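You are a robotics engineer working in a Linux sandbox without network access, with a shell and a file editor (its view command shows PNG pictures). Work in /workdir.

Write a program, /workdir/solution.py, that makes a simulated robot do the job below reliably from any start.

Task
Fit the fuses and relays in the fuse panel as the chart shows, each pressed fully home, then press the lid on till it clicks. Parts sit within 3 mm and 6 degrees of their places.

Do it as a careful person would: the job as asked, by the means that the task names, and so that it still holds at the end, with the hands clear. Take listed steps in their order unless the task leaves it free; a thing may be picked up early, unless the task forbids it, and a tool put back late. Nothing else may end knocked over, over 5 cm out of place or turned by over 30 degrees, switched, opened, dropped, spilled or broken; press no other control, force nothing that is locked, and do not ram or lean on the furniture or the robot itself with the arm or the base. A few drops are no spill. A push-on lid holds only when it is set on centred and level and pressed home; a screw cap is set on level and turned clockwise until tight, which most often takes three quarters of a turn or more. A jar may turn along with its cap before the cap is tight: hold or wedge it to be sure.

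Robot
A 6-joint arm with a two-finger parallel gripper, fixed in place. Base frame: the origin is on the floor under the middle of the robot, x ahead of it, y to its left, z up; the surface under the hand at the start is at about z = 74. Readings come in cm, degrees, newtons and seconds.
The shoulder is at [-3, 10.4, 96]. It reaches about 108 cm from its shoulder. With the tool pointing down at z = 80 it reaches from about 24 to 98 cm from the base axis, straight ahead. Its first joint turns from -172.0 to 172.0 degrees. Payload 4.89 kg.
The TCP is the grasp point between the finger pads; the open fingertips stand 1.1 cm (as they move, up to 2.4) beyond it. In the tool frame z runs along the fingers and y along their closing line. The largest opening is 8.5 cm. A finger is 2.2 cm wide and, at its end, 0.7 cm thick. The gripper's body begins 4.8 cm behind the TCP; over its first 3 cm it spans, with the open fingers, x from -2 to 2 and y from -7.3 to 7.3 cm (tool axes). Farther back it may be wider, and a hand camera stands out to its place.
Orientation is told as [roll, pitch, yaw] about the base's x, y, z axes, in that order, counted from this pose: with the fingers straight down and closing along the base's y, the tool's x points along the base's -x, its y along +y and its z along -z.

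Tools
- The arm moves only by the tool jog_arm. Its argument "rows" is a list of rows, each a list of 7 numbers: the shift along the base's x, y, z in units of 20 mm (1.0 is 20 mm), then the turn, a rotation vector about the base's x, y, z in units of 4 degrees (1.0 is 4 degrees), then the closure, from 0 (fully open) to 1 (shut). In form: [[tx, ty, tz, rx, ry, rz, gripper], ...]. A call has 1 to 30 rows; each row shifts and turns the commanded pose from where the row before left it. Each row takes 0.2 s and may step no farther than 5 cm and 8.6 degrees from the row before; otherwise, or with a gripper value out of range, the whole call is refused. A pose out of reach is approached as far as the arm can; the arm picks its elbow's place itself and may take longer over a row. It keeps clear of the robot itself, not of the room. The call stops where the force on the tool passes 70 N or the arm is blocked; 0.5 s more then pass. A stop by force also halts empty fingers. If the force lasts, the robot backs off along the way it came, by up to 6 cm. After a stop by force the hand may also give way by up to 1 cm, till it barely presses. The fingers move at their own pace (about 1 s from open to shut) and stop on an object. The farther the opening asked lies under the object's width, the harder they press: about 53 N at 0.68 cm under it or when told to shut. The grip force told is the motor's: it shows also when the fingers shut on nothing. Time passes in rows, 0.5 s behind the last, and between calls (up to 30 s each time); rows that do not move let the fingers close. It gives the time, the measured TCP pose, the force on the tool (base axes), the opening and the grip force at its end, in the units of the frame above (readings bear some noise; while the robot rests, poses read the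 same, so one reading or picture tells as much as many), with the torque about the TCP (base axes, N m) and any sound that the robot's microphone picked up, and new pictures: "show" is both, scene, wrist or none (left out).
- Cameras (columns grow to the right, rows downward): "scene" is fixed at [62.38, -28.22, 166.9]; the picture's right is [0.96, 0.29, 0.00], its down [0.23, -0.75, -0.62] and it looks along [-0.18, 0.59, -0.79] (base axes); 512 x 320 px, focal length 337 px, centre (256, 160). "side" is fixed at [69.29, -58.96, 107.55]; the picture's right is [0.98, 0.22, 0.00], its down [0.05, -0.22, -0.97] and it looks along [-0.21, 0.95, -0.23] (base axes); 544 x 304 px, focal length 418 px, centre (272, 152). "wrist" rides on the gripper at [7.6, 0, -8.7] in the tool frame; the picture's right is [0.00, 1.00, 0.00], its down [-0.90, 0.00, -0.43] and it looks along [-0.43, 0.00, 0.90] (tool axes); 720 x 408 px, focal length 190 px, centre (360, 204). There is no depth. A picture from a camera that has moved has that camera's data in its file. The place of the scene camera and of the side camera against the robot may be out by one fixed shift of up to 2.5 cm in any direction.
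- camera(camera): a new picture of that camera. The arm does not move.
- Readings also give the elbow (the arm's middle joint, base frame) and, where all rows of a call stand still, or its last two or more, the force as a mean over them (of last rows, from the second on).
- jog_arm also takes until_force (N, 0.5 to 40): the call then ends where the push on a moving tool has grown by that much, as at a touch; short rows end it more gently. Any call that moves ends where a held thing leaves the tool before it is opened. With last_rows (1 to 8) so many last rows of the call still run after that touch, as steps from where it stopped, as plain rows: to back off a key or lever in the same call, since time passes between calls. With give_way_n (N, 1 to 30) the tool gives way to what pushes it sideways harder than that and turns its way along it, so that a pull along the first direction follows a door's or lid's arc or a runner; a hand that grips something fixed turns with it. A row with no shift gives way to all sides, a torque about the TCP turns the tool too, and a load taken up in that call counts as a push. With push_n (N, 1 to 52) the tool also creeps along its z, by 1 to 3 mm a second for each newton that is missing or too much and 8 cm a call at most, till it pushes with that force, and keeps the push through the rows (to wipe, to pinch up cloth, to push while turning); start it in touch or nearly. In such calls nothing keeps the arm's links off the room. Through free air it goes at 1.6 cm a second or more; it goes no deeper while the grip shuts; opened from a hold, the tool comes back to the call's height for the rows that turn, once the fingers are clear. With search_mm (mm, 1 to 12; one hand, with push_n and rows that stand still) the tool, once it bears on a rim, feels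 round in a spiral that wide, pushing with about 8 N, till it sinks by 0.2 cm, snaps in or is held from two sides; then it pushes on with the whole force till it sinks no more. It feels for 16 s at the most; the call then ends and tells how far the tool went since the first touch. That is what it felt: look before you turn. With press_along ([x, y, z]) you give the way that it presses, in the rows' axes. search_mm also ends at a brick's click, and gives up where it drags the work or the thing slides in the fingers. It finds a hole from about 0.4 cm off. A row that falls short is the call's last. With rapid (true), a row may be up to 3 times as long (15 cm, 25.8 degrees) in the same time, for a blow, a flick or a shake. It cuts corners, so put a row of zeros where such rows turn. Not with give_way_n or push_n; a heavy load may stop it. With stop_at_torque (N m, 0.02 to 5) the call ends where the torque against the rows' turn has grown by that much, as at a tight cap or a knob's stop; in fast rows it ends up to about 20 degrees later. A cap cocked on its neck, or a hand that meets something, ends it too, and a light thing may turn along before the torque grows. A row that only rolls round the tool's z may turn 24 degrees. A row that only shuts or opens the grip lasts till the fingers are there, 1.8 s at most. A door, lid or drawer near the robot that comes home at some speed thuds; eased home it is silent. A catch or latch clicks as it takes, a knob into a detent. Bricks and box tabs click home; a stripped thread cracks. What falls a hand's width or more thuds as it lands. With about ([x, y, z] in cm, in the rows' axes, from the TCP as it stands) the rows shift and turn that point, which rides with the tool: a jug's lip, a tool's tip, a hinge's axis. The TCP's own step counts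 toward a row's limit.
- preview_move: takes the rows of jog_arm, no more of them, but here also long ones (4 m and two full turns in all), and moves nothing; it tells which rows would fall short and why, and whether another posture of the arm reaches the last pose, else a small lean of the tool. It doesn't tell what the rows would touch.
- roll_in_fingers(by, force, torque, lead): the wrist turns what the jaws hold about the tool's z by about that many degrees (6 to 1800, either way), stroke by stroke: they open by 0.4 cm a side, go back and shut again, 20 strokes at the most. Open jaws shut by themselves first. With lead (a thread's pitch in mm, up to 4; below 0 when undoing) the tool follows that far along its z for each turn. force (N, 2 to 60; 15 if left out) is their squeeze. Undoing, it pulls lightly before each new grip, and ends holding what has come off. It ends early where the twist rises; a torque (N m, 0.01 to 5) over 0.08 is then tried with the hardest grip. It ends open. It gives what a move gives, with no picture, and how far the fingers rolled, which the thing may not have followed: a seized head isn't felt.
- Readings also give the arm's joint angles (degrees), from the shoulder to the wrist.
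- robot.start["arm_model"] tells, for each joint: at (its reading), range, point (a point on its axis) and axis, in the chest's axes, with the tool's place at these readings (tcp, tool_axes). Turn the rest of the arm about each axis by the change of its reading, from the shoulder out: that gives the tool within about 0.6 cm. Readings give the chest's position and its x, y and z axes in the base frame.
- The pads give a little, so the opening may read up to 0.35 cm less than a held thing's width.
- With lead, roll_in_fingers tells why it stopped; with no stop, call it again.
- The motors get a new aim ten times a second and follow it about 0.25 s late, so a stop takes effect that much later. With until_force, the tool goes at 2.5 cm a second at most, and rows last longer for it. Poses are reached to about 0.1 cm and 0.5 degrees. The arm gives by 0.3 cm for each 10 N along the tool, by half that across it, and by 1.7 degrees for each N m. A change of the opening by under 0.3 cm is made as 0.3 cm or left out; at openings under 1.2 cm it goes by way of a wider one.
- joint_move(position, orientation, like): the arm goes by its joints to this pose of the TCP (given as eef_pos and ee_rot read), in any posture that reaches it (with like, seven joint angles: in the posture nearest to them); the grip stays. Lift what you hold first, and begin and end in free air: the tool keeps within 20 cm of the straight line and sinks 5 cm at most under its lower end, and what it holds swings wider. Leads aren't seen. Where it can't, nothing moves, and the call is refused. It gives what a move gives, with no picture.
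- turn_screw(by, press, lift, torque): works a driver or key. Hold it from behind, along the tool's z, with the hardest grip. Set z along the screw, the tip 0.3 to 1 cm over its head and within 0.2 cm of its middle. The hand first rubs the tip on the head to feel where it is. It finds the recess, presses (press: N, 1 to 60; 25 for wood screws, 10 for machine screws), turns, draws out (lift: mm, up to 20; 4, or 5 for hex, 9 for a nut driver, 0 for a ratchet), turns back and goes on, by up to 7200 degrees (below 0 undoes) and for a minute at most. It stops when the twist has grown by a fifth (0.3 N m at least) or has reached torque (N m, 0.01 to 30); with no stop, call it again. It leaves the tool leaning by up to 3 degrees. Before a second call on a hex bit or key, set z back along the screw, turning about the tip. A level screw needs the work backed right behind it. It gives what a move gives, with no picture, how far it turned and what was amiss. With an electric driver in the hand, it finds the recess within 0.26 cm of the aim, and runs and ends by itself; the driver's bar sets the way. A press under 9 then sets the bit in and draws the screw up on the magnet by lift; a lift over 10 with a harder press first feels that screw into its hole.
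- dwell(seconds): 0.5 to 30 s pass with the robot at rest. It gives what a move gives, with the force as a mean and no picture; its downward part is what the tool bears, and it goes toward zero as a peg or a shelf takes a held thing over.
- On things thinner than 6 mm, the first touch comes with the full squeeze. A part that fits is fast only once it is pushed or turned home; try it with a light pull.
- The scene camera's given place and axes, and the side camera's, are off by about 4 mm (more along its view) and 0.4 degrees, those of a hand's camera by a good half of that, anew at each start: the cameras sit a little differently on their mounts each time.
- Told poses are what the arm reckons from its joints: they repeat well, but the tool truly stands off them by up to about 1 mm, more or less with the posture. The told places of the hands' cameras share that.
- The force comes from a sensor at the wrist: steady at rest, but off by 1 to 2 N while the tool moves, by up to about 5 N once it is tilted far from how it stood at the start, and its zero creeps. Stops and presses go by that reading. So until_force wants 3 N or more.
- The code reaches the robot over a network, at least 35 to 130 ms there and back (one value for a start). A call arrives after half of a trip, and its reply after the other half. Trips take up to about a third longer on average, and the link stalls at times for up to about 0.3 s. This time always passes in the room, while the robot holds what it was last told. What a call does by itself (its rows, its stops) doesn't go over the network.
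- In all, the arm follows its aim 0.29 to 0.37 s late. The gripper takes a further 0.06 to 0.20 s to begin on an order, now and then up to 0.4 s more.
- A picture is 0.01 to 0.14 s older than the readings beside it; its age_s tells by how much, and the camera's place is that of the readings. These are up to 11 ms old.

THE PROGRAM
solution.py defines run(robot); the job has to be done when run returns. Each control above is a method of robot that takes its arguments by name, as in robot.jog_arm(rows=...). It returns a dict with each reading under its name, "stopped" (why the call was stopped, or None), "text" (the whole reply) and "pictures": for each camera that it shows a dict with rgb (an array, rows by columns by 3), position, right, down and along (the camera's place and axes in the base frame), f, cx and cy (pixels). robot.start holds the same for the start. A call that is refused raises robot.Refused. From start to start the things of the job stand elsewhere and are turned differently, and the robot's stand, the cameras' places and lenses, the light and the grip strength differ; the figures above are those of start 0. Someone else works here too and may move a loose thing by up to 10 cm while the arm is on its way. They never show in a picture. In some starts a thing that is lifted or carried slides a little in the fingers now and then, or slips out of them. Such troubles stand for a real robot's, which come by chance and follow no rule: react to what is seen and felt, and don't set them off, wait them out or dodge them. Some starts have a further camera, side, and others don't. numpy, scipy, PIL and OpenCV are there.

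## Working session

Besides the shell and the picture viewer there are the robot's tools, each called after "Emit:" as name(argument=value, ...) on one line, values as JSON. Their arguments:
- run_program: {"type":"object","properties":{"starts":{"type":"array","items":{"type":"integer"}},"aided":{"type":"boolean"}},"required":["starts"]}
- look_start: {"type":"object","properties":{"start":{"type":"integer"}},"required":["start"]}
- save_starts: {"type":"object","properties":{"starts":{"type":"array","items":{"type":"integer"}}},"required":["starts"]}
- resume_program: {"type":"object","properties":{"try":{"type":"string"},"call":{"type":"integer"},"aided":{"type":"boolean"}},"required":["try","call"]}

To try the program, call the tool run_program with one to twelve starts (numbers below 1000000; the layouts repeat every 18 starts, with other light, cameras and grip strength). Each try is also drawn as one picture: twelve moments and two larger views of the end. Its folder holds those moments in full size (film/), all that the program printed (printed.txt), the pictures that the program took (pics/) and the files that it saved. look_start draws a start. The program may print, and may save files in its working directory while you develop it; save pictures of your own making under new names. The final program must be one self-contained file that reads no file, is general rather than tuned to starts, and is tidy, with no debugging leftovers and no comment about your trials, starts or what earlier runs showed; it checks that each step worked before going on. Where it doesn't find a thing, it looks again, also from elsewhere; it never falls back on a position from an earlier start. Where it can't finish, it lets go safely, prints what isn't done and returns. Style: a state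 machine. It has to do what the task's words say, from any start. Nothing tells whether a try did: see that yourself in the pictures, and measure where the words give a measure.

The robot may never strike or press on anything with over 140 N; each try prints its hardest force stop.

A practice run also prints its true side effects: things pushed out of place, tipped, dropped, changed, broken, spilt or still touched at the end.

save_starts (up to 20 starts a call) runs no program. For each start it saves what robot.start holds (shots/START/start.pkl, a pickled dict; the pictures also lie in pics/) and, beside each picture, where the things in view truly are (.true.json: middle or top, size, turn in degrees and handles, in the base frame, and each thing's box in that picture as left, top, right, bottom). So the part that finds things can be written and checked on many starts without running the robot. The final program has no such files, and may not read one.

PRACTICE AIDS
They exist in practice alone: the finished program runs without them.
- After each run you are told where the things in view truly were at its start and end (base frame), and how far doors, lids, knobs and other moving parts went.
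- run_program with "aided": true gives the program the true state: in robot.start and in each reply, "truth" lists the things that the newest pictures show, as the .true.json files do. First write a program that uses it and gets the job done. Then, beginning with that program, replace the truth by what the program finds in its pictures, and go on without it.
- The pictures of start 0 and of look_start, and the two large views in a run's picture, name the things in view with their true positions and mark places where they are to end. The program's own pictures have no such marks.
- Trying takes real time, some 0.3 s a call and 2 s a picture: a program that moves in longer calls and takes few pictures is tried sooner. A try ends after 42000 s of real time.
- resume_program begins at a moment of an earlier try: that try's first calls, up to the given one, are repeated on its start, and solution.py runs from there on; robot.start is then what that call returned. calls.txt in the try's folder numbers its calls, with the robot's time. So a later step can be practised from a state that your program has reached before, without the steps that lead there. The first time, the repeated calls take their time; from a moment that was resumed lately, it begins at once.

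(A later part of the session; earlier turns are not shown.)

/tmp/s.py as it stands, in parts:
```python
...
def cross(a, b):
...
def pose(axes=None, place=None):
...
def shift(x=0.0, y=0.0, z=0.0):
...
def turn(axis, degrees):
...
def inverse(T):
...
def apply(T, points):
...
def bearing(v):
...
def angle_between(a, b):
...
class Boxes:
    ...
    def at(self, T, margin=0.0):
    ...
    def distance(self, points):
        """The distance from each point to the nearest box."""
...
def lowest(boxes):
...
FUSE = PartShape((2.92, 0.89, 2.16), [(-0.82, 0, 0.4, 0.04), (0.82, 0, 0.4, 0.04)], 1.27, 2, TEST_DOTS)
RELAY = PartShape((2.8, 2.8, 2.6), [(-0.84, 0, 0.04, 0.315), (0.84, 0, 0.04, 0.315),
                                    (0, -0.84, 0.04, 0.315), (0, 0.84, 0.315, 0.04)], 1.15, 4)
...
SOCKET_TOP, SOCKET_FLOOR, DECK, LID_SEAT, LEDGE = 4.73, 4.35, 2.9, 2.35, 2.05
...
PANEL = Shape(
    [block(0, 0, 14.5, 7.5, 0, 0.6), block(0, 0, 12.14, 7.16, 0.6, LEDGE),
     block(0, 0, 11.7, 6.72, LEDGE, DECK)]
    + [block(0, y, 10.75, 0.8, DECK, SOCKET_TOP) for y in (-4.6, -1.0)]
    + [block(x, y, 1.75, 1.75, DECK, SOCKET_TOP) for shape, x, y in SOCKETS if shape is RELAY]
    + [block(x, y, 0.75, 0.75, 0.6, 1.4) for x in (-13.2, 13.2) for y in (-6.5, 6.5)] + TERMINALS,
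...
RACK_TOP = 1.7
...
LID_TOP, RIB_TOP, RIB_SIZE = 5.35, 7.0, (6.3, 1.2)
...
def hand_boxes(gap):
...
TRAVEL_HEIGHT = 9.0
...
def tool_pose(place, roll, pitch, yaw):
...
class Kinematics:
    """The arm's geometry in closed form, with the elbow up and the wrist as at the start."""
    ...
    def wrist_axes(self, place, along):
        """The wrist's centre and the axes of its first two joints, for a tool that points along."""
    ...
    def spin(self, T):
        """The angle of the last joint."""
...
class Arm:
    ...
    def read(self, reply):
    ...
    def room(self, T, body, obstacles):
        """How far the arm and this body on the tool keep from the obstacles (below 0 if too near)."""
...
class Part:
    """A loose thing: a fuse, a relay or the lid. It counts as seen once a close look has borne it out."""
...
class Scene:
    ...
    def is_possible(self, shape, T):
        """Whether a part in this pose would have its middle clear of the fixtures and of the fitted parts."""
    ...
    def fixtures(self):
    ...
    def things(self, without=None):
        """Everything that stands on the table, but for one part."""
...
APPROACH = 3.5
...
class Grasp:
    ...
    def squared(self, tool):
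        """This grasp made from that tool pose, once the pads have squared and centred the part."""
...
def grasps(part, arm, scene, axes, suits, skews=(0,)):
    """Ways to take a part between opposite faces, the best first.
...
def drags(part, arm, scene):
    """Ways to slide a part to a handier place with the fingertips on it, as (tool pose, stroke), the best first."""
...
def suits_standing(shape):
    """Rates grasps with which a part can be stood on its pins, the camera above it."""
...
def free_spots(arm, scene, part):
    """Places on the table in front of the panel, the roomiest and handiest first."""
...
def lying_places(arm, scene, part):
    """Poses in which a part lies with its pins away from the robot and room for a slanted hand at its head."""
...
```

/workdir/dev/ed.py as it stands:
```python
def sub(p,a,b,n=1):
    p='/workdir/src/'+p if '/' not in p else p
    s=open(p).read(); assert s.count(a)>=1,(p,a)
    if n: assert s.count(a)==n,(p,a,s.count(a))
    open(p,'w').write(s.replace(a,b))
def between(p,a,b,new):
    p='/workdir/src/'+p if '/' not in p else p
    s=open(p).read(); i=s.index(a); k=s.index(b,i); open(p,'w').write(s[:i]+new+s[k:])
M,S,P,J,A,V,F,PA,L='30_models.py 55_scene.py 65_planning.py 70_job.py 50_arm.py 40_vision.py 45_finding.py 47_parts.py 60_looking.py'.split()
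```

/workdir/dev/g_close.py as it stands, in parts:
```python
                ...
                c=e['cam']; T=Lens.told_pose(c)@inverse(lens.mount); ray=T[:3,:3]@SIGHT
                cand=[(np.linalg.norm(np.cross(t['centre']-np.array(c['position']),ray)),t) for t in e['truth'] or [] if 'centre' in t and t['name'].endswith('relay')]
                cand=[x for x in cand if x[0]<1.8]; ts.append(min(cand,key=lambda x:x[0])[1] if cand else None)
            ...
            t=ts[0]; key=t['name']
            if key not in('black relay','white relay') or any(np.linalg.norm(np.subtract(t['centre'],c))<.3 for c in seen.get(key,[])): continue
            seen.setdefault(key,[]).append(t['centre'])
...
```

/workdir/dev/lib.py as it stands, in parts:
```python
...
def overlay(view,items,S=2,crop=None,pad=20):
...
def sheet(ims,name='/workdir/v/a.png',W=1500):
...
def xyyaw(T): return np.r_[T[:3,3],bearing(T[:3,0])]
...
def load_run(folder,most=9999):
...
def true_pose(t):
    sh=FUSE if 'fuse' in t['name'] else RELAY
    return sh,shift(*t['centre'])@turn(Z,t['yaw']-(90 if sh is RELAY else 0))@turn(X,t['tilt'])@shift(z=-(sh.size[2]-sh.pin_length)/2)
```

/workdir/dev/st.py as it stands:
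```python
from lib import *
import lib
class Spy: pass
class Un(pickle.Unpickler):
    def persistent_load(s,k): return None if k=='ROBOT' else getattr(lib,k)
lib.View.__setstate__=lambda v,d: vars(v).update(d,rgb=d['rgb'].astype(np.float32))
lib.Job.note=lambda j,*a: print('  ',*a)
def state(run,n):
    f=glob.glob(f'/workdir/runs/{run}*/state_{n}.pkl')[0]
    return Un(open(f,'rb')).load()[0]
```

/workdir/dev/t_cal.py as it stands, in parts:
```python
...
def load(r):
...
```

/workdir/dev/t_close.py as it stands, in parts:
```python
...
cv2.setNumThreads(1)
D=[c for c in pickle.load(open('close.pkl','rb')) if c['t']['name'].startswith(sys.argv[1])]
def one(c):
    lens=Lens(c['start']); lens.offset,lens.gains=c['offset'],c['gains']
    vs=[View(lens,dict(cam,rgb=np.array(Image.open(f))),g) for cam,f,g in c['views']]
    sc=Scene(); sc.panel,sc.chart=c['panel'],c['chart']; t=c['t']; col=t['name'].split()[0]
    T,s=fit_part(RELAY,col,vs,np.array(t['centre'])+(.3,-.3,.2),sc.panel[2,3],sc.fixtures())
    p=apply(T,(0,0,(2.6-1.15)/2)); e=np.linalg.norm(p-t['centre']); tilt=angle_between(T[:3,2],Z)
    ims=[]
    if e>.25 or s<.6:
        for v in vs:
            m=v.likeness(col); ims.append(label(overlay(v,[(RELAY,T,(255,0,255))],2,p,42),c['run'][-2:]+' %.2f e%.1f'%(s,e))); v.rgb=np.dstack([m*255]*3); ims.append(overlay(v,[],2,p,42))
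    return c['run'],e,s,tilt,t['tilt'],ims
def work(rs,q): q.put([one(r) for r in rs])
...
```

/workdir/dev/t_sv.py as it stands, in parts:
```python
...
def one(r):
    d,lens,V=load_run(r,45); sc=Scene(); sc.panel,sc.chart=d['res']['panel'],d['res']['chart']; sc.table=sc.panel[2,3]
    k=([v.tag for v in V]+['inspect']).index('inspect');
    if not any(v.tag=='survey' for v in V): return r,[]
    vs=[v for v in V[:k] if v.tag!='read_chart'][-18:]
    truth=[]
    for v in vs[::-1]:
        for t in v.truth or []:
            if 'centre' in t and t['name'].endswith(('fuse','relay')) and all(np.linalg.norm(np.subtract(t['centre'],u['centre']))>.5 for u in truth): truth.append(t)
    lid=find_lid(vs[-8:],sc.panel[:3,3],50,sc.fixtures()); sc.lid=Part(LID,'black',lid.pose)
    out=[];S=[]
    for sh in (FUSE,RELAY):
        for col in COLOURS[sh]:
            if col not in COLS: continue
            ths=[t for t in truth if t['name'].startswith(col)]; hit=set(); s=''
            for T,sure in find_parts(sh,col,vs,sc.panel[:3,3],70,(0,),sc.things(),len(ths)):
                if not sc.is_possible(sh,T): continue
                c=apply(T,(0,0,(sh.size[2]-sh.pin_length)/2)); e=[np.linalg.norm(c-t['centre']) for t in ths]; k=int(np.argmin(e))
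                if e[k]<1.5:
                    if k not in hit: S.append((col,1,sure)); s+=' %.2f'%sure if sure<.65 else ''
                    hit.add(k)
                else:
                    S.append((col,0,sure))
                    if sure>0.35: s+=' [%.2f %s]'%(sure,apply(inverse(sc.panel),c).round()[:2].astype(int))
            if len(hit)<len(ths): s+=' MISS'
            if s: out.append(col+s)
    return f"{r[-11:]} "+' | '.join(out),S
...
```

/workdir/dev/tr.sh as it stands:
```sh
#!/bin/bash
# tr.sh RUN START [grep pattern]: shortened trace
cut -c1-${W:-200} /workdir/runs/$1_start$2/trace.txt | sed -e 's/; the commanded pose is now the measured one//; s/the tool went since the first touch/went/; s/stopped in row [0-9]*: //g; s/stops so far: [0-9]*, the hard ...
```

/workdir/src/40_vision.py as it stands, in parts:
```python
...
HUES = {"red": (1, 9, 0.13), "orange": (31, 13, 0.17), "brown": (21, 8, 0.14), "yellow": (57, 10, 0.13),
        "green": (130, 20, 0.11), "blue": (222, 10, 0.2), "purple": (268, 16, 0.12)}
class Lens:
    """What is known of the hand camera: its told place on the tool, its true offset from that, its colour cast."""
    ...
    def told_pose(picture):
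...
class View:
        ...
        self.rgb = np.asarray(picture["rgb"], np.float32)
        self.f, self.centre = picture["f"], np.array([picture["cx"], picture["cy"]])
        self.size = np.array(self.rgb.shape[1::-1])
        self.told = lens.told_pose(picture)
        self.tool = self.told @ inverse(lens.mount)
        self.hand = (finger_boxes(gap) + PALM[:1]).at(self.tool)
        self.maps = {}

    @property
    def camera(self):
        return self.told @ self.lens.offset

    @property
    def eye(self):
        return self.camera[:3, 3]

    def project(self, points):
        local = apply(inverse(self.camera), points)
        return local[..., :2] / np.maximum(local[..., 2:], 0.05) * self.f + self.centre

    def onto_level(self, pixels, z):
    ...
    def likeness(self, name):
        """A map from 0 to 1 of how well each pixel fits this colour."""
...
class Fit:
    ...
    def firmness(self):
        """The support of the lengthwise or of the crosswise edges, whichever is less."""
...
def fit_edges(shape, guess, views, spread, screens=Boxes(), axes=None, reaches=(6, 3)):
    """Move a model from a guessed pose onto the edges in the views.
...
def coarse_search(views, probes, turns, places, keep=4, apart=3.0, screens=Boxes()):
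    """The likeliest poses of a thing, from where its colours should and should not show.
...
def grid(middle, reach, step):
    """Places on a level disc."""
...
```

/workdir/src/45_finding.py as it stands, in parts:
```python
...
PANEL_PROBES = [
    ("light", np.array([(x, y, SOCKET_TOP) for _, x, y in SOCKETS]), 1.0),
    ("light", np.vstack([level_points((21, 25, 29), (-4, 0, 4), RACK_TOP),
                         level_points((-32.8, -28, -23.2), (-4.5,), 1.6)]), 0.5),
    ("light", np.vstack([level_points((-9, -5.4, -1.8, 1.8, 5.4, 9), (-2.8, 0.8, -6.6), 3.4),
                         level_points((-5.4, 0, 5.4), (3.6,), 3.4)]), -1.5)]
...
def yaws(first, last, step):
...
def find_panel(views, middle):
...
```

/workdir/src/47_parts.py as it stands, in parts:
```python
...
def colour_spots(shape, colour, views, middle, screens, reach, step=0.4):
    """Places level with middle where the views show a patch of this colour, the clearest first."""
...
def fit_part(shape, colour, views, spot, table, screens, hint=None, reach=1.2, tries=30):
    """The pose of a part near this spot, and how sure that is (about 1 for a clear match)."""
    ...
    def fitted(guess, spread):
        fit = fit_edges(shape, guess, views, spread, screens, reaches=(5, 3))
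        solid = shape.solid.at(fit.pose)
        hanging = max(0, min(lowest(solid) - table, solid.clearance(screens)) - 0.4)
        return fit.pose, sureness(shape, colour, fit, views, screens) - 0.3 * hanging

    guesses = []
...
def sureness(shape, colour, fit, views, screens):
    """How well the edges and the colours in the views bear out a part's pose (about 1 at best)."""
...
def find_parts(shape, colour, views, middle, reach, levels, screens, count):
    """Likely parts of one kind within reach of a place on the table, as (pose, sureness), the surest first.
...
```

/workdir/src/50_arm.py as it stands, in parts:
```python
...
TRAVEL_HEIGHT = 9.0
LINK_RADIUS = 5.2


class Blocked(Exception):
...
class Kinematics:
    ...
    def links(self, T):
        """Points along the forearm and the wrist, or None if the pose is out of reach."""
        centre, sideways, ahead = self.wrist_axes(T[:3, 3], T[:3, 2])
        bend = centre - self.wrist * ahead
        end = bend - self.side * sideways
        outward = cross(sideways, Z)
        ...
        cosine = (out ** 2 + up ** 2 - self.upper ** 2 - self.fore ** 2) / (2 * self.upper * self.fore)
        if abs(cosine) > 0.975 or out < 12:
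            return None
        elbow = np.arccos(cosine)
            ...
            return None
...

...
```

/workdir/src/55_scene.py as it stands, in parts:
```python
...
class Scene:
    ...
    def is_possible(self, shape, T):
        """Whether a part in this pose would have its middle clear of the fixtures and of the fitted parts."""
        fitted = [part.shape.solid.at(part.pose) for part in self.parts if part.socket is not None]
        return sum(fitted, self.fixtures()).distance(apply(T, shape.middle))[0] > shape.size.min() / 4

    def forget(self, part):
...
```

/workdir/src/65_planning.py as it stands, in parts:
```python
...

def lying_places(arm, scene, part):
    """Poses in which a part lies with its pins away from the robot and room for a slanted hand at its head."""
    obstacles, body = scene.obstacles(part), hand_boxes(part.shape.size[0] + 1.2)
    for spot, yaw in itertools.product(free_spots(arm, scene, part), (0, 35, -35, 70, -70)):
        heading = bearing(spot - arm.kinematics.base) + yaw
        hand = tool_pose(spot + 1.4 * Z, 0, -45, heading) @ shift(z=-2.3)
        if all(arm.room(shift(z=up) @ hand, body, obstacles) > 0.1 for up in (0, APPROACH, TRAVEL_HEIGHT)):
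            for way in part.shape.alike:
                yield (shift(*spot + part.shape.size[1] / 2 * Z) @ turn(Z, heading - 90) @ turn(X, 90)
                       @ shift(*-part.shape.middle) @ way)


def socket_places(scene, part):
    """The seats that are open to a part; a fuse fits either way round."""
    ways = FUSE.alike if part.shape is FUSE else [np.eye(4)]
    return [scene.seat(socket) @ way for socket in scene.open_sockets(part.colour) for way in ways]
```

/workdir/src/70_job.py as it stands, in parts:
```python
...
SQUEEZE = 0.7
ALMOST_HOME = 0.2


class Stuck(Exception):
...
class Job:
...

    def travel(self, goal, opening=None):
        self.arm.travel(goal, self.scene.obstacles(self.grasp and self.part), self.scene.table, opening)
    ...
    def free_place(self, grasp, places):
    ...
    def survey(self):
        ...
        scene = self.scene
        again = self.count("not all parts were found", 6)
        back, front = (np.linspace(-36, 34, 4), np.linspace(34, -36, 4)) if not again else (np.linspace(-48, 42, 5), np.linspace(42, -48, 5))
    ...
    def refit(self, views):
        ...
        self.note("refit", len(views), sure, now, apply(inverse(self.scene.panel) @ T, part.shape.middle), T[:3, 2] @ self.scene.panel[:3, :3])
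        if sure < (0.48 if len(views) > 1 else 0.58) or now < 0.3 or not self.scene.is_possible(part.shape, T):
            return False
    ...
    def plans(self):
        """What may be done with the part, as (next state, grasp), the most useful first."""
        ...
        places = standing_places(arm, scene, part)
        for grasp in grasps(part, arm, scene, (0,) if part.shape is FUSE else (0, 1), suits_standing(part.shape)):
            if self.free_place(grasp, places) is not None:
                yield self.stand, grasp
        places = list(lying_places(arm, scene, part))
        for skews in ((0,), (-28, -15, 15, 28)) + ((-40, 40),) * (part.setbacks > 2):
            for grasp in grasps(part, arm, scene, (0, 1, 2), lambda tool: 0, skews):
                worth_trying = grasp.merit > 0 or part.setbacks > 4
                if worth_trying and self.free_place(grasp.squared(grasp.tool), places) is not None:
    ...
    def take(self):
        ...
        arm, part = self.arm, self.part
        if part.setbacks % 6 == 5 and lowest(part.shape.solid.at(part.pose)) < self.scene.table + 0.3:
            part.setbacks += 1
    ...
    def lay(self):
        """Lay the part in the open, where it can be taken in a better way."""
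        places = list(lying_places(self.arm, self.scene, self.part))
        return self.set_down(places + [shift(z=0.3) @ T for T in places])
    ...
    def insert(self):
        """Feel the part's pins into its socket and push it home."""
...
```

```bash
cd /workdir/dev && sed -n 556,575p ../runs/016_start32/trace.txt | cut -c1-200; sed -n '880,886p' ../runs/016_start32/calls.txt | cut -c1-250; grep -l "robot's body" ../runs/01[3456]*/trace.txt; sed -n '765,800p' ../runs/016_start32/trace.txt | cut -c1-160; ls ../runs/016_start32/ | grep state | sed 's/state_//; s/.pkl//' | sort -n | tr '\n' ' '
```

```text
    search 0.14 [-16.76 -38.25   2.47]
    search 0.1 [-19.92  -8.06   1.41]
846 pic 234 t 2148.6 choose
846 pic 234 t 2148.6 survey black relay set 1 mv 0
    lid 0.77 0.73 [-25.84  25.28   0.  ]
    found black relay 0.69 [-26. -43.]
    found green fuse 0.58 [-6. 12.]
866 pic 244 t 2186.6 choose
866 pic 244 t 2186.6 inspect green fuse set 0 mv 0
    refit 1 0.56 0.56 [-5.64 11.75  0.44] [ 0.99 -0.12 -0.  ]
    refit 2 0.46 0.37 [-5.62 11.75  0.44] [ 0.99 -0.12 -0.  ]
870 pic 246 t 2207.7 search green fuse set 0 mv 0
    search 0.53 [ 4.49 -2.61  1.46]
876 pic 249 t 2220.4 choose
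876 pic 249 t 2220.4 inspect black relay set 0 mv 0
      call 880 out of reach, approached as far as the arm can: row 3 (row 3: the arm would meet the robot's body; short by 4.2 cm and 2.0 degrees) [ 1.9 -0.1  0.1]
      call 883 out of reach, approached as far as the arm can: row 8 (row 8: the arm would meet the robot's body; short by 1.2 cm and 8.0 degrees) [ 2.4 -0.2  0.8]
      call 884 out of reach, approached as far as the arm can: row 3 (row 3: the arm would meet the robot's body; short by 1.2 cm and 7.0 degrees) [ 2.7 -0.2  0.7]
      call 885 out of reach, approached as far as the arm can: row 3 (row 3: the arm would meet the robot's body; short by 1.3 cm and 7.0 degrees) [ 2.4 -0.1  0.7]
      call 886 out of reach, approached as far as the arm can: row 3 (row 3: the arm would meet the robot's body; short by 1.3 cm and 6.0 degrees) [2.3 0.1 0.9]
880 2231.8 s jog_arm
881 2234.5 s jog_arm
882 2239.0 s jog_arm
883 2241.3 s jog_arm
884 2242.6 s jog_arm
885 2243.9 s jog_arm
886 2245.2 s jog_arm
../runs/013_start0/trace.txt
../runs/016_start32/trace.txt
1153 pic 317 t 2923.5 lay green fuse set 0 mv 1
      call 1154 stopped in row 11: the held thing left the tool; the commanded pose is now the measured one [ 0.7  1.2 -0.9]
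    blocked: stopped in row 11: the held thing left the tool; the commanded pose is now the measured one 
1154 pic 317 t 2926.3 recover green fuse set 0 mv 1
1155 pic 317 t 2927.2 dropped green fuse set 0 mv 1
1156 pic 317 t 2929.1 search green fuse set 0 mv 1
    search 0.56 [ 6.5  -0.34  2.35]
    search 0.55 [ 6.3  -0.34  2.35]
1163 pic 320 t 2947.5 choose
1163 pic 320 t 2947.5 inspect purple relay set 0 mv 0
    refit 2 0.42 0.2 [-17.36  -0.9    1.57] [ 0.93 -0.37  0.04]
1167 pic 322 t 2957.1 search purple relay set 0 mv 0
1173 pic 325 t 2970.3 choose
1173 pic 325 t 2970.3 inspect black relay set 4 mv 0
    refit 2 0.47 0.49 [-12.08  20.19   2.38] [-0.18  0.61  0.77]
1177 pic 327 t 2979.8 search black relay set 4 mv 0
    search 0.5 [-12.5   19.79   2.56]
1183 pic 330 t 2993.5 choose
1183 pic 330 t 2993.5 inspect black relay set 5 mv 0
    refit 2 0.45 0.56 [-12.59  18.85   2.65] [ 0.2  -0.24  0.95]
1187 pic 332 t 3009.1 search black relay set 5 mv 0
    search 0.47 [-12.1   20.51   2.4 ]
1193 pic 335 t 3023.1 choose
1193 pic 335 t 3023.1 inspect black relay set 6 mv 0
    refit 2 0.49 0.47 [-12.42  20.41   2.44] [0. 0. 1.]
1197 pic 337 t 3037.4 take black relay set 6 mv 0
    key 0.22
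1197 pic 337 t 3037.4 drag black relay set 7 mv 0
1197 pic 337 t 3037.4 choose
1197 pic 337 t 3037.4 inspect black relay set 9 mv 0
    refit 2 0.58 0.53 [-12.15  20.08   2.68] [-0.36  0.53  0.77]
1201 pic 339 t 3062.6 take black relay set 9 mv 0
    key 0.56
1201 pic 339 t 3062.6 drag black relay set 10 mv 0
    drag [-4.   -6.93  0.  ] 32.0
1206 pic 339 t 3086.9 choose
40 42 51 69 88 106 112 127 147 163 169 179 189 207 234 238 248 266 286 304 310 329 344 351 355 373 405 422 439 453 459 476 489 495 505 515 516 533 549 563 569 579 589 609 617 627 637 655 672 678 694 707 713 731 749 764 772 792 802 812 824 836 846 866 876 887 897 907 920 938 957 977 986 996 1005 1021 1027 1046 1062 1068 1086 1102 1109 1129 1139 1143 1163 1173 1183 1193 1197 1206 1210 1230 1240 1260 
```

```bash
cd /workdir/dev && cat > /tmp/w3.py <<'E'
import sys; sys.path.insert(0,'/workdir/dev')
from st import *
d,lens,V=load_run('/workdir/runs/016_start32'); j=state('016_start32',1163); sc=j.scene
vs=V[317:320]; P=sc.panel
t=[t for v in vs for t in v.truth if t['name']=='green fuse' and t['centre'][2]>76 and abs(t.get('tilt',0))>5][0]; print(t, apply(inverse(P),t['centre']))
c=np.array(t['centre']); mid=c*(1,1,0)+sc.table*Z+(2,2,0)
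R=find_parts(FUSE,'green',vs,mid,18,(0,RACK_TOP,SOCKET_TOP,LID_TOP),sc.things(),1)
for T,s in R: print(s,apply(inverse(P)@T,FUSE.middle),sc.is_possible(FUSE,T),T[2,:3])
for lv in (0,RACK_TOP,SOCKET_TOP,LID_TOP): print(lv,apply(inverse(P),colour_spots(FUSE,'green',vs,mid+lv*Z,sc.things(),18)))
sheet([overlay(v,[(FUSE,R[0][0],(255,0,255))],4,c,55) for v in vs])
E
OMP_NUM_THREADS=1 python3 /tmp/w3.py
```

```text
{'name': 'green fuse', 'centre': [68.6, 18.5, 78.4], 'size': [2.9, 0.9, 3.4], 'yaw': 135.0, 'tilt': 90, 'foot_top_z': [77.0, 79.9]} [5.94 1.08 4.41]
0.5343762242029727 [6.55 1.09 4.49] True [ 1. -0. -0.]
0.5341694739399687 [6.55 1.09 4.49] True [ 1. -0. -0.]
0 []
1.7 []
4.73 [[6.5  1.08 5.35]]
5.35 [[6.79 0.8  5.97]]
```

View /workdir/v/a.png

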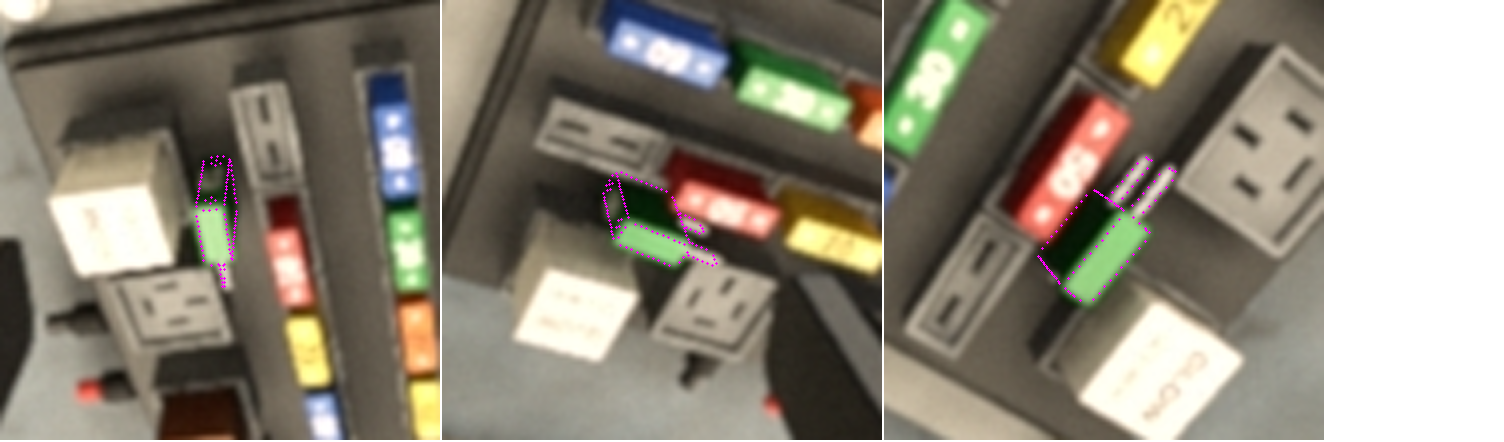

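```bash
cd /workdir/dev && cat >> /tmp/w3.py <<'E'
j.part=Part(FUSE,'green',R[0][0]); sc.parts.append(j.part); j.part_views=vs; j.arm.lens=lens
print([(p.name,p.socket) for p in sc.parts])
t0=time.time()
for sb in (0,3,5):
    j.part.setbacks=sb
    for k,(purpose,g) in zip(range(3),j.plans()): print(sb,purpose.__name__,g.axis,g.opening,g.merit,angle_between((j.part.pose@g.tool)[:3,2],-Z))
print(time.time()-t0, next(drags(j.part,j.arm,sc),None))
E
OMP_NUM_THREADS=1 python3 /tmp/w3.py | tail -12
```

```text
{'name': 'green fuse', 'centre': [68.6, 18.5, 78.4], 'size': [2.9, 0.9, 3.4], 'yaw': 135.0, 'tilt': 90, 'foot_top_z': [77.0, 79.9]} [5.94 1.08 4.41]
0.5343762242029727 [6.55 1.09 4.49] True [ 1. -0. -0.]
0.5341694739399687 [6.55 1.09 4.49] True [ 1. -0. -0.]
0 []
1.7 []
4.73 [[6.5  1.08 5.35]]
5.35 [[6.79 0.8  5.97]]
[('yellow fuse', 2), ('yellow fuse', 0), ('yellow fuse', 9), ('orange fuse', 3), ('red fuse', 1), ('orange fuse', 6), ('white relay', 15), ('blue fuse', 5), ('red fuse', 10), ('green fuse', 7), ('brown relay', 13), ('green fuse', 4), ('blue fuse', 8), ('black relay', None), ('purple relay', None), ('green fuse', None)]
25.551970958709717 (array([[ 0.59, -0.48,  0.65, 68.15],
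       [-0.32, -0.87, -0.36, 18.57],
       [ 0.74,  0.  , -0.67, 82.34],
       [ 0.  ,  0.  ,  0.  ,  1.  ]]), array([-2.83,  2.83,  0.  ]))
```

```bash
cd /workdir/dev && cat > /tmp/w4.py <<'E'
import sys; sys.path.insert(0,'/workdir/dev')
from st import *
j=state('016_start32',887); K=j.arm.kinematics; T=j.arm.pose
def info(T):
    c,s,a=K.wrist_axes(T[:3,3],T[:3,2]); end=c-K.wrist*a-K.side*s
    return T[:3,3],T[:3,2],'r tcp %.1f centre %.1f out %.1f'%(np.linalg.norm((T[:3,3]-K.base)[:2]),np.linalg.norm((c-K.base)[:2]),(end-K.base)@cross(s,Z)),K.spin(T)
print(K.base,K.hand,K.side,K.wrist); print(info(T))
for r in sorted(glob.glob('/workdir/runs/01[56]_start*')):
    if r.endswith('32'): continue
    d=pickle.load(open(r+'/log.pkl','rb')); lens=Lens(d['start']); K=Kinematics(d['start']); A=[]
    for e in d['log']:
        T=Lens.told_pose(e['cam'])@inverse(lens.mount); c,s,a=K.wrist_axes(T[:3,3],T[:3,2]); end=c-K.wrist*a-K.side*s
        A.append([np.linalg.norm((T[:3,3]-K.base)[:2]),np.linalg.norm((c-K.base)[:2]),(end-K.base)@cross(s,Z)])
    print(r[-11:],np.min(A,0),end=' ')
E
OMP_NUM_THREADS=1 python3 /tmp/w4.py
```

```text
[ 6.02  0.   96.02] 24.203622 13.39729 10.001057999999999
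(array([ 10.58, -22.42,  90.36]), array([ 0.35,  0.75, -0.56]), 'r tcp 22.9 centre 40.8 out 33.0', np.float64(38.601039952454265))
015_start13 [43.44 34.66 24.06] 015_start16 [45.94 28.5  17.26] 015_start17 [39.01 30.18 17.75] 015_start19 [37.52 33.73 21.16] 015_start20 [45.83 37.41 28.05] 015_start21 [44.06 28.57 16.95] 015_start23 [35.79 28.02 16.93] 015_start26 [45.94 34.31 24.57] 015_start29 [45.97 33.34 23.62] 015_start31 [43.35 34.65 24.03] 015_start36 [39.   29.77 18.19] 015_start44 [45.95 40.05 28.01] 016_start19 [37.6  32.31 19.55] 016_start22 [42.99 28.92 17.45] 016_start24 [43.22 35.21 22.94] 016_start25 [41.26 36.74 24.24] 016_start27 [36.48 33.34 20.74] 016_start28 [45.94 39.62 27.72] 016_start30 [20.78 25.83 12.28] 016_start37 [37.37 31.96 19.18] 016_start39 [43.65 28.63 16.99] 016_start44 [45.95 34.29 24.56] 016_start62 [45.97 34.18 24.45] 
```

```bash
cd /workdir/dev && python3 - <<'E'
s=open('g_close.py').read()
s=s.replace("t['name'].endswith('relay')]","t['name'].endswith(('relay','fuse'))]").replace("key not in('black relay','white relay') or ","")
open('g_close.py','w').write(s)
s=open('t_close.py').read()
s=s.replace("c['t']['name'].startswith(sys.argv[1])","sys.argv[1] in c['t']['name'] and 'start11' not in c['run']")
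s=s.replace("T,s=fit_part(RELAY,col","sh=FUSE if 'fuse' in t['name'] else RELAY\n    T,s=fit_part(sh,col").replace("(2.6-1.15)/2","(sh.size[2]-sh.pin_length)/2").replace("[(RELAY,T","[(sh,T")
s=s.replace("return c['run'],e","return c['run']+' '+t['name'],e")
open('t_close.py','w').write(s)
E
export OMP_NUM_THREADS=1; python3 g_close.py; time python3 t_close.py ' '
```

```text
581
/014_start7 green fuse [  1.23   0.57 179.99   0.  ]
015_start13 blue fuse [  1.17   0.62 180.     0.  ]
015_start21 yellow fuse [0.47 0.66 0.   0.  ]
015_start31 blue fuse [  1.28   0.59 180.     0.  ]
016_start19 purple relay [  0.38   0.84  90.   101.  ]
016_start22 orange fuse [  1.36   0.68 180.     0.  ]
016_start24 blue fuse [ 0.26  0.94 90.   90.  ]
016_start28 green fuse [  1.24   0.63 180.     0.  ]
016_start37 purple relay [  0.37   0.79  90.   101.  ]
/013_start2 white relay [ 0.26  0.84 27.66 34.  ]
014_start13 green fuse [  0.27   0.82  90.   100.  ]
014_start14 green fuse [  1.29   0.62 180.     0.  ]
014_start15 black relay [ 0.86  0.69 71.63  0.  ]
015_start19 blue fuse [  1.22   0.65 180.     0.  ]
015_start19 purple relay [  0.39   0.84  90.   101.  ]
015_start36 brown relay [ 0.28  0.75 91.02 91.  ]
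016_start24 blue fuse [ 0.26  0.94 90.   90.  ]
016_start24 blue fuse [0.25 0.7  0.   0.  ]
016_start28 blue fuse [  0.9   0.6 180.    0. ]
016_start32 green fuse [ 2.98  0.37  0.   90.  ]
016_start62 green fuse [  0.7    0.58 180.     0.  ]
559 sure [0.37 0.69 0.82 0.89] err [0.1  0.17 2.98]
real	2m44.367s
user	5m10.797s
sys	0m2.117s
```

View /workdir/v/a.png

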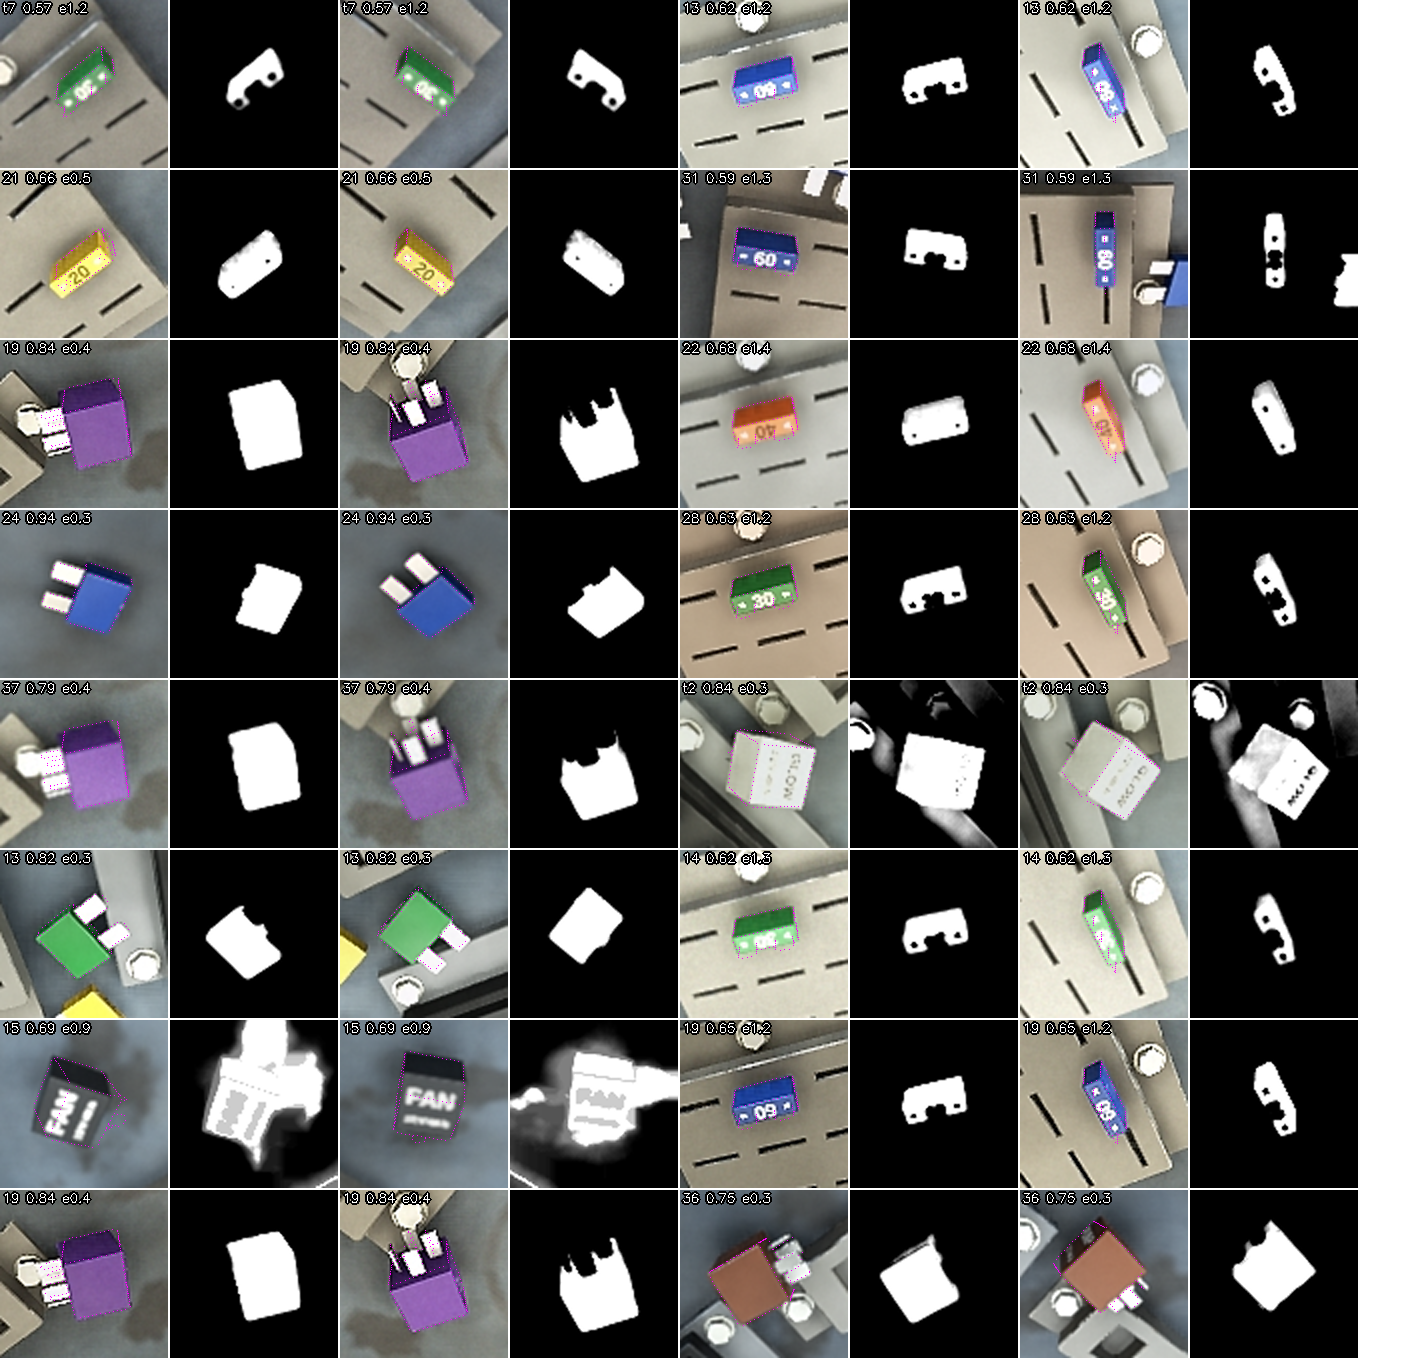

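```bash
cd /workdir/dev && python3 - <<'E'
from ed import *
sub(PA,'''        return fit.pose, sureness(shape, colour, fit, views, screens) - 0.3 * hanging
''','''        upside_down = fit.pose[2, 2] < -0.7
        return fit.pose, sureness(shape, colour, fit, views, screens) - 0.3 * hanging - 0.1 * upside_down
''')
sub(A,'''LINK_RADIUS = 5.2
''','''LINK_RADIUS = 5.2
NEAREST = 28.0
''')
sub(A,'''        if abs(cosine) > 0.975 or out < 12:''','''        if abs(cosine) > 0.975 or out < 12 or np.hypot(*T[:2, 3]) < NEAREST:''')
sub(S,'''        """Whether a part in this pose would have its middle clear of the fixtures and of the fitted parts."""
        fitted = [part.shape.solid.at(part.pose) for part in self.parts if part.socket is not None]
        return sum(fitted, self.fixtures()).distance(apply(T, shape.middle))[0] > shape.size.min() / 4
''','''        """Whether a part in this pose would be clear of the robot, the fixtures and the fitted parts."""
        middle = apply(T, shape.middle)
        fitted = [part.shape.solid.at(part.pose) for part in self.parts if part.socket is not None]
        return np.hypot(*middle[:2]) > NEAREST and sum(fitted, self.fixtures()).distance(middle)[0] > shape.size.min() / 4
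''')
sub(J,'''        if sure < (0.48 if len(views) > 1 else 0.58) or now < 0.3 or''','''        like_a_stain = part.colour not in HUES and self.counts[SURVEY] < 3
        if sure < (0.6 if like_a_stain or len(views) == 1 else 0.48) or now < 0.3 or''')
sub(J,'"not all parts were found"','SURVEY',2)
sub(J,'''ALMOST_HOME = 0.2
''','''ALMOST_HOME = 0.2
SURVEY = "not all parts were found"
''')
sub(J,'''grasps(part, arm, scene, (0,) if part.shape is FUSE else (0, 1), suits_standing(part.shape))''','''grasps(part, arm, scene, (0, 1), suits_standing(part.shape))''')
sub(J,'''worth_trying = grasp.merit > 0 or part.setbacks > 4''','''worth_trying = grasp.merit > 0 or part.setbacks > 4 or not self.on_table''')
sub(J,'''        if part.setbacks % 6 == 5 and lowest(part.shape.solid.at(part.pose)) < self.scene.table + 0.3:''','''        if part.setbacks % 6 == 5 and self.on_table:''')
sub(J,'''    def travel(self, goal, opening=None):''','''    @property
    def on_table(self):
        return lowest(self.part.shape.solid.at(self.part.pose)) < self.scene.table + 0.5

    def travel(self, goal, opening=None):''')
between(P,'def lying_places(','def socket_places','''def lying_places(arm, scene, part):
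    """Poses in which a part lies with its pins away from the robot and room for a slanted hand at its head.

    A fuse lies flat, or failing that on its narrow side.
    """
    shape, obstacles = part.shape, scene.obstacles(part)
    body, spots = hand_boxes(shape.size[0] + 1.2), []
    for spot, yaw in itertools.product(free_spots(arm, scene, part), (0, 35, -35, 70, -70)):
        heading = bearing(spot - arm.kinematics.base) + yaw
        hand = tool_pose(spot + 1.4 * Z, 0, -45, heading) @ shift(z=-2.3)
        if all(arm.room(shift(z=up) @ hand, body, obstacles) > 0.1 for up in (0, APPROACH, TRAVEL_HEIGHT)):
            spots.append(shift(*spot) @ turn(Z, heading - 90))
    sides = ((0, shape.size[1]), (90, shape.size[0])) if shape is FUSE else ((0, shape.size[1]),)
    return [T @ shift(z=height / 2) @ turn(X, 90) @ shift(*-shape.middle) @ turn(Z, roll) @ way
            for roll, height in sides for T in spots for way in shape.alike]


''')
sub(J,'list(lying_places(self.arm, self.scene, self.part))','lying_places(self.arm, self.scene, self.part)')
sub(J,'list(lying_places(arm, scene, part))','lying_places(arm, scene, part)')
E
cat >> /tmp/w3.py <<'E'
j.part.setbacks=0
purpose,g=next(j.plans()); T=j.free_place(g.squared(g.tool),lying_places(j.arm,sc,j.part)); print(apply(inverse(P)@T,FUSE.middle),T[2,:3])
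j.part.pose=T
for k,(purpose,g) in zip(range(3),j.plans()): print(purpose.__name__,g.axis,g.opening,g.merit,angle_between((j.part.pose@g.tool)[:3,2],-Z))
E
OMP_NUM_THREADS=1 python3 /tmp/w3.py | tail -18 | cut -c1-150
```

```text
[('yellow fuse', 2), ('yellow fuse', 0), ('yellow fuse', 9), ('orange fuse', 3), ('red fuse', 1), ('orange fuse', 6), ('white relay', 15), ('blue fuse
0 lay 2 4.63 0.03917970968811202 0.002534037865406613
0 lay 2 4.63 -0.049331723469643096 9.997704902263866
0 lay 2 4.63 -0.14525577746748242 0.002534037865406613
3 lay 2 4.63 0.03917970968811202 0.002534037865406613
3 lay 2 4.63 -0.049331723469643096 9.997704902263866
3 lay 2 4.63 -0.14525577746748242 0.002534037865406613
5 lay 2 4.63 0.03917970968811202 0.002534037865406613
5 lay 2 4.63 -0.049331723469643096 9.997704902263866
5 lay 2 4.63 -0.14525577746748242 0.002534037865406613
9.767182350158691 (array([[ 0.59, -0.48,  0.65, 68.15],
       [-0.32, -0.87, -0.36, 18.57],
       [ 0.74,  0.  , -0.67, 82.34],
       [ 0.  ,  0.  ,  0.  ,  1.  ]]), array([-2.83,  2.83,  0.  ]))
[ 22.   -17.     1.46] [1. 0. 0.]
stand 1 2.09 0.9542853885004939 50.0
stand 1 2.09 0.9522326870021772 40.00000000000001
lay 1 2.09 1.7252755185886488 0.0
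```

```bash
cd /workdir && W=170 dev/tr.sh 016 62 | sed -n '1,14p'; echo ...; W=190 dev/tr.sh 016 62 | sed -n '/ find_lid/,$p'; echo; for s in 24 27 44; do echo == $s; W=150 dev/tr.sh 016 $s | sed -n '/ check_panel/,/ find_lid/p' | awk '!/seated/ || $4<0.55 || $5>0.2 || $5<-0.2'; done; grep -h pressed runs/016*/trace.txt | cut -c1-100
```

```text
0 pic 0 t 0 overview
 overview 0.46 0.41
 lid 0.42 0.41 [-5.81 -20.26 0.5 ]
6 pic 3 t 11.3 calibrate
 calibrated 73.73 [0.17, 0.17, 0.17, 0.14, 0.15, 0.17, 0.21]
22 pic 10 t 61.7 overview
 overview 0.78 0.82
 lid 0.83 0.82 [-26.25 22.38 0.04]
28 pic 13 t 85.4 calibrate
 calibrated 74.05 [0.85, 0.8, 0.76, 0.87, 0.67, 0.77, 0.8]
42 pic 20 t 125.5 read_chart
 chart 0.9 [0.29 -0.01 -0.17]
44 pic 21 t 144.5 read_chart
 chart 0.91 [0. 0.01 -0.01]
...
835 pic 188 t 2162.1 find_lid green fuse set 6 mv 3
 lid refit 0.91 0.89
839 pic 190 t 2172.4 take_lid black lid set 0 mv 0
 lid hover 0.92 0.94 [0.01 0.02 -0.01] 1 0 7.99
845 pic 191 t 2184.6 set_lid black lid set 0 mv 1
 call 846 the held thing left the tool [-0.8 0.5 1.7]
 blocked: the held thing left the tool 
846 pic 191 t 2186.3 recover black lid set 0 mv 1
847 pic 191 t 2187.2 dropped black lid set 0 mv 1
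848 pic 191 t 2189.2 find_lid black lid set 0 mv 1
 lid refit 0.18 0.05
 lid 0.85 0.84 [-25.64 22.55 0.08]
852 pic 193 t 2198.0 take_lid black lid set 0 mv 1
 lid hover 0.87 0.91 [0.02 0.01 -0.01] 1 0 7.97
858 pic 194 t 2212.2 set_lid black lid set 0 mv 2
 hold [-0. -0.02 0.02] [-0.39 -0.27 -0.04] 0.75 1.2
 mark 861
 call 863 touch [0.2 0.3 -0.2]
 touch [0.08 0.04 0.05] 
 call 864 heard: snap | touch [-2.4 0. 1.6]
 pushed [0.03 -0.05 -0.09] [-2.4 0. 1.6] heard: snap
866 pic 195 t 2235.1 check_lid black lid set 0 mv 2
 lid check 0.81 [0.04 -0.13 0.02] 0.74 True
870 pic 197 t 2244.4 finish black lid set 0 mv 2

== 24
1050 pic 231 t 2614.2 check_panel blue fuse set 0 mv 3
 seated yellow fuse 0.61 0.31
1054 pic 233 t 2621.0 confirm yellow fuse set 0 mv 3
 call 1058 touch [1.3 0.8 1. ]
 pressed -0.03 [-10.81 -2.72 50.29] 
1062 pic 234 t 2638.6 choose
1062 pic 234 t 2638.6 check_panel yellow fuse set 0 mv 3
1066 pic 236 t 2646.5 find_lid yellow fuse set 0 mv 3
== 27
849 pic 190 t 2131.4 check_panel brown relay set 0 mv 2
 seated blue fuse 0.52 0.04
 seated yellow fuse 0.57 0.45
853 pic 192 t 2138.5 confirm yellow fuse set 0 mv 2
 call 857 touch [0.8 -1. -0.2]
 pressed 0.02 [-7. -5.52 50.27] 
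861 pic 193 t 2157.2 choose
861 pic 193 t 2157.2 check_panel yellow fuse set 0 mv 2
 seated blue fuse 0.52 0.05
 seated yellow fuse 0.57 0.31
 seated yellow fuse 0.5 0.06
 seated white relay 0.68 0.22
865 pic 195 t 2165.5 find_lid yellow fuse set 0 mv 2
== 44
881 pic 196 t 2207.9 check_panel green fuse set 4 mv 3
 seated yellow fuse 0.56 0.49
885 pic 198 t 2214.7 confirm yellow fuse set 0 mv 3
 call 889 touch [0. -0.1 0.4]
 pressed -0.01 [-10.82 -3.3 50.37] 
893 pic 199 t 2233.3 choose
893 pic 199 t 2233.3 check_panel yellow fuse set 0 mv 3
 seated yellow fuse 0.58 0.23
 seated yellow fuse 0.54 0.03
897 pic 201 t 2241.1 find_lid yellow fuse set 0 mv 3
    pressed 0.03 [-15.69  -2.47  47.21] heard: snap
    pressed 0.03 [-8.95 -1.33 37.68] heard: snap
    pressed 0.06 [-5.42 -2.31 20.74] heard: snap
    pressed 0.02 [-4.23 -3.3  19.53] heard: snap
    pressed 1.35 [-4.33  1.59 50.04] 
    pressed 1.37 [-4.69  2.61 49.49] 
    pressed -0.58 [ 0.7 -0.2  0.9] 
    pressed -0.03 [-10.81  -2.72  50.29] 
    pressed 0.05 [-6.66  0.71 38.23] heard: snap
    pressed 0.02 [-7.   -5.52 50.27] 
    pressed 0.17 [-6.07 -1.96 20.78] heard: snap
    pressed -0.01 [-10.82  -3.3   50.37] 
```

```bash
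cd /workdir && grep -H "^    overview" runs/01[56]*/trace.txt | awk '{print substr($1,6,11),$3,$4}' | tr '\n' ';'; echo; W=170 dev/tr.sh 016 24 | grep -B22 -A22 -m1 "pressed 1.35"; cd dev; cat > /tmp/w5.py <<'E'
import sys; sys.path.insert(0,'/workdir/dev')
from lib import *
d,lens,V=load_run('/workdir/runs/016_start62',4); P=d['res']['panel']; lens.gains=np.ones(3)
vs=V[:3]; foot=Kinematics(d['start']).base*(1,1,0)+74*Z
mid=foot+apply(turn(Z,25),(62,0,0))
G=coarse_search(vs, PANEL_PROBES, yaws(0, 360, 6), grid(mid, 42, 1.2), keep=8, apart=2.0)
for g in G: print(xyyaw(g),xyyaw(P))
f=find_panel(vs,mid); print(xyyaw(f.pose),f.firmness(), fit_edges(PANEL,P,vs,(.3,.3,.3,.05,.05,1)).firmness())
sheet([overlay(v,[(PANEL,f.pose,(0,0,255))],1) for v in vs]+[np.dstack([np.uint8(vs[1].likeness('light')*255)]*3)],W=1450)
E
OMP_NUM_THREADS=1 python3 /tmp/w5.py
```

```text
015_start13 0.78 0.81;015_start16 0.66 0.71;015_start17 0.66 0.81;015_start19 0.85 0.86;015_start20 0.74 0.65;015_start21 0.84 0.87;015_start23 0.8 0.85;015_start26 0.64 0.61;015_start29 0.59 0.66;015_start31 0.7 0.61;015_start36 0.68 0.83;015_start44 0.62 0.57;016_start19 0.83 0.86;016_start22 0.78 0.87;016_start24 0.82 0.84;016_start25 0.8 0.81;016_start27 0.72 0.84;016_start28 0.82 0.88;016_start30 0.74 0.83;016_start32 0.65 0.66;016_start37 0.77 0.83;016_start39 0.8 0.87;016_start44 0.63 0.6;016_start62 0.46 0.41;016_start62 0.78 0.82;
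869 pic 187 t 2152.6 inspect blue fuse set 2 mv 2
 refit 2 0.68 0.62 [28.82 -5.13 2.89] [0. 0. 1.]
874 pic 189 t 2165.4 take blue fuse set 2 mv 2
 key 1
 refit 3 0.65 0.58 [28.8 -5.12 2.85] [0. 0. 1.]
 key 1
 grasp insert 1 2.09 1.75 0.0
882 pic 190 t 2187.3 insert blue fuse set 2 mv 3
 hold [0.99 -0.03 1.46] [-0. 0.01 -0.01] 0.44 0.88
 line up [-0.01 -0.03 0.03] 0.78
 call 887 touch [1.7 0. 0.7]
 touch [-0.04 -0.02 1.94]
 mark 887
 call 888 went: [0.19, -0.18, -1.29] | SANK; the commanded pose is now
 sought [0.15 -0. 0.62] [0. -0.88 9.26] 
 call 889 touch [0.3 -0.5 1.7]
 call 890 touch [0.5 -0.1 3.3]
 pushed [0.46 0.13 -0.54] [0.5 -0.1 3.3] 
892 pic 191 t 2213.0 confirm blue fuse set 2 mv 3
 seated blue fuse 0.36 1.21
 seated blue fuse 0.41 1.16
 call 900 touch [0.6 0.1 1.9]
 pressed 1.35 [-4.33 1.59 50.04] 
 call 906 touch [0.3 -0.3 1.4]
 pressed 1.37 [-4.69 2.61 49.49] 
 pressed -0.58 [0.7 -0.2 0.9] 
913 pic 194 t 2263.3 choose
913 pic 194 t 2263.3 inspect purple relay set 0 mv 0
 refit 2 0.84 0.89 [-40.39 -17.95 1.41] [1. 0.03 -0. ]
917 pic 196 t 2273.2 take purple relay set 0 mv 0
 refit 3 0.77 0.85 [-40.37 -17.93 1.4 ] [1. 0.05 -0. ]
 grasp stand 0 4.0 0.98 40.0
924 pic 197 t 2289.7 stand purple relay set 0 mv 1
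 hold [-0.05 -0.02 0.17] [-0.02 -0.05 -0.01] 0.87 2.81
931 pic 198 t 2306.6 choose
931 pic 198 t 2306.6 inspect purple relay set 0 mv 1
 refit 2 0.74 0.74 [15.95 -14.99 2.44] [0. 0. 1.]
935 pic 200 t 2316.1 take purple relay set 0 mv 1
 key 2.26
 refit 3 0.71 0.7 [15.93 -14.98 2.44] [0. 0. 1.]
 key 2.24
 grasp insert 0 4.0 1.8 0.01
942 pic 201 t 2334.4 insert purple relay set 0 mv 2
 hold [-0.04 0.01 0.03] [-0. -0.07 0.01] 0.64 2.81
 line up [0.02 -0.01 -0. ] 0.78
[71.8  40.59 74.   42.  ] [ 70.72  36.06  74.05 -44.92]
[  76.6    30.99   74.   -138.  ] [ 70.72  36.06  74.05 -44.92]
[63.4  39.39 74.   48.  ] [ 70.72  36.06  74.05 -44.92]
[ 70.6   36.99  74.   -48.  ] [ 70.72  36.06  74.05 -44.92]
[74.2  33.39 74.   42.  ] [ 70.72  36.06  74.05 -44.92]
[  75.4    36.99   74.   -138.  ] [ 70.72  36.06  74.05 -44.92]
[67.   35.79 74.   48.  ] [ 70.72  36.06  74.05 -44.92]
[  71.8    40.59   74.   -138.  ] [ 70.72  36.06  74.05 -44.92]
[ 70.65  36.07  74.11 -44.94] 0.8588547651303156 0.8570761172294449
```

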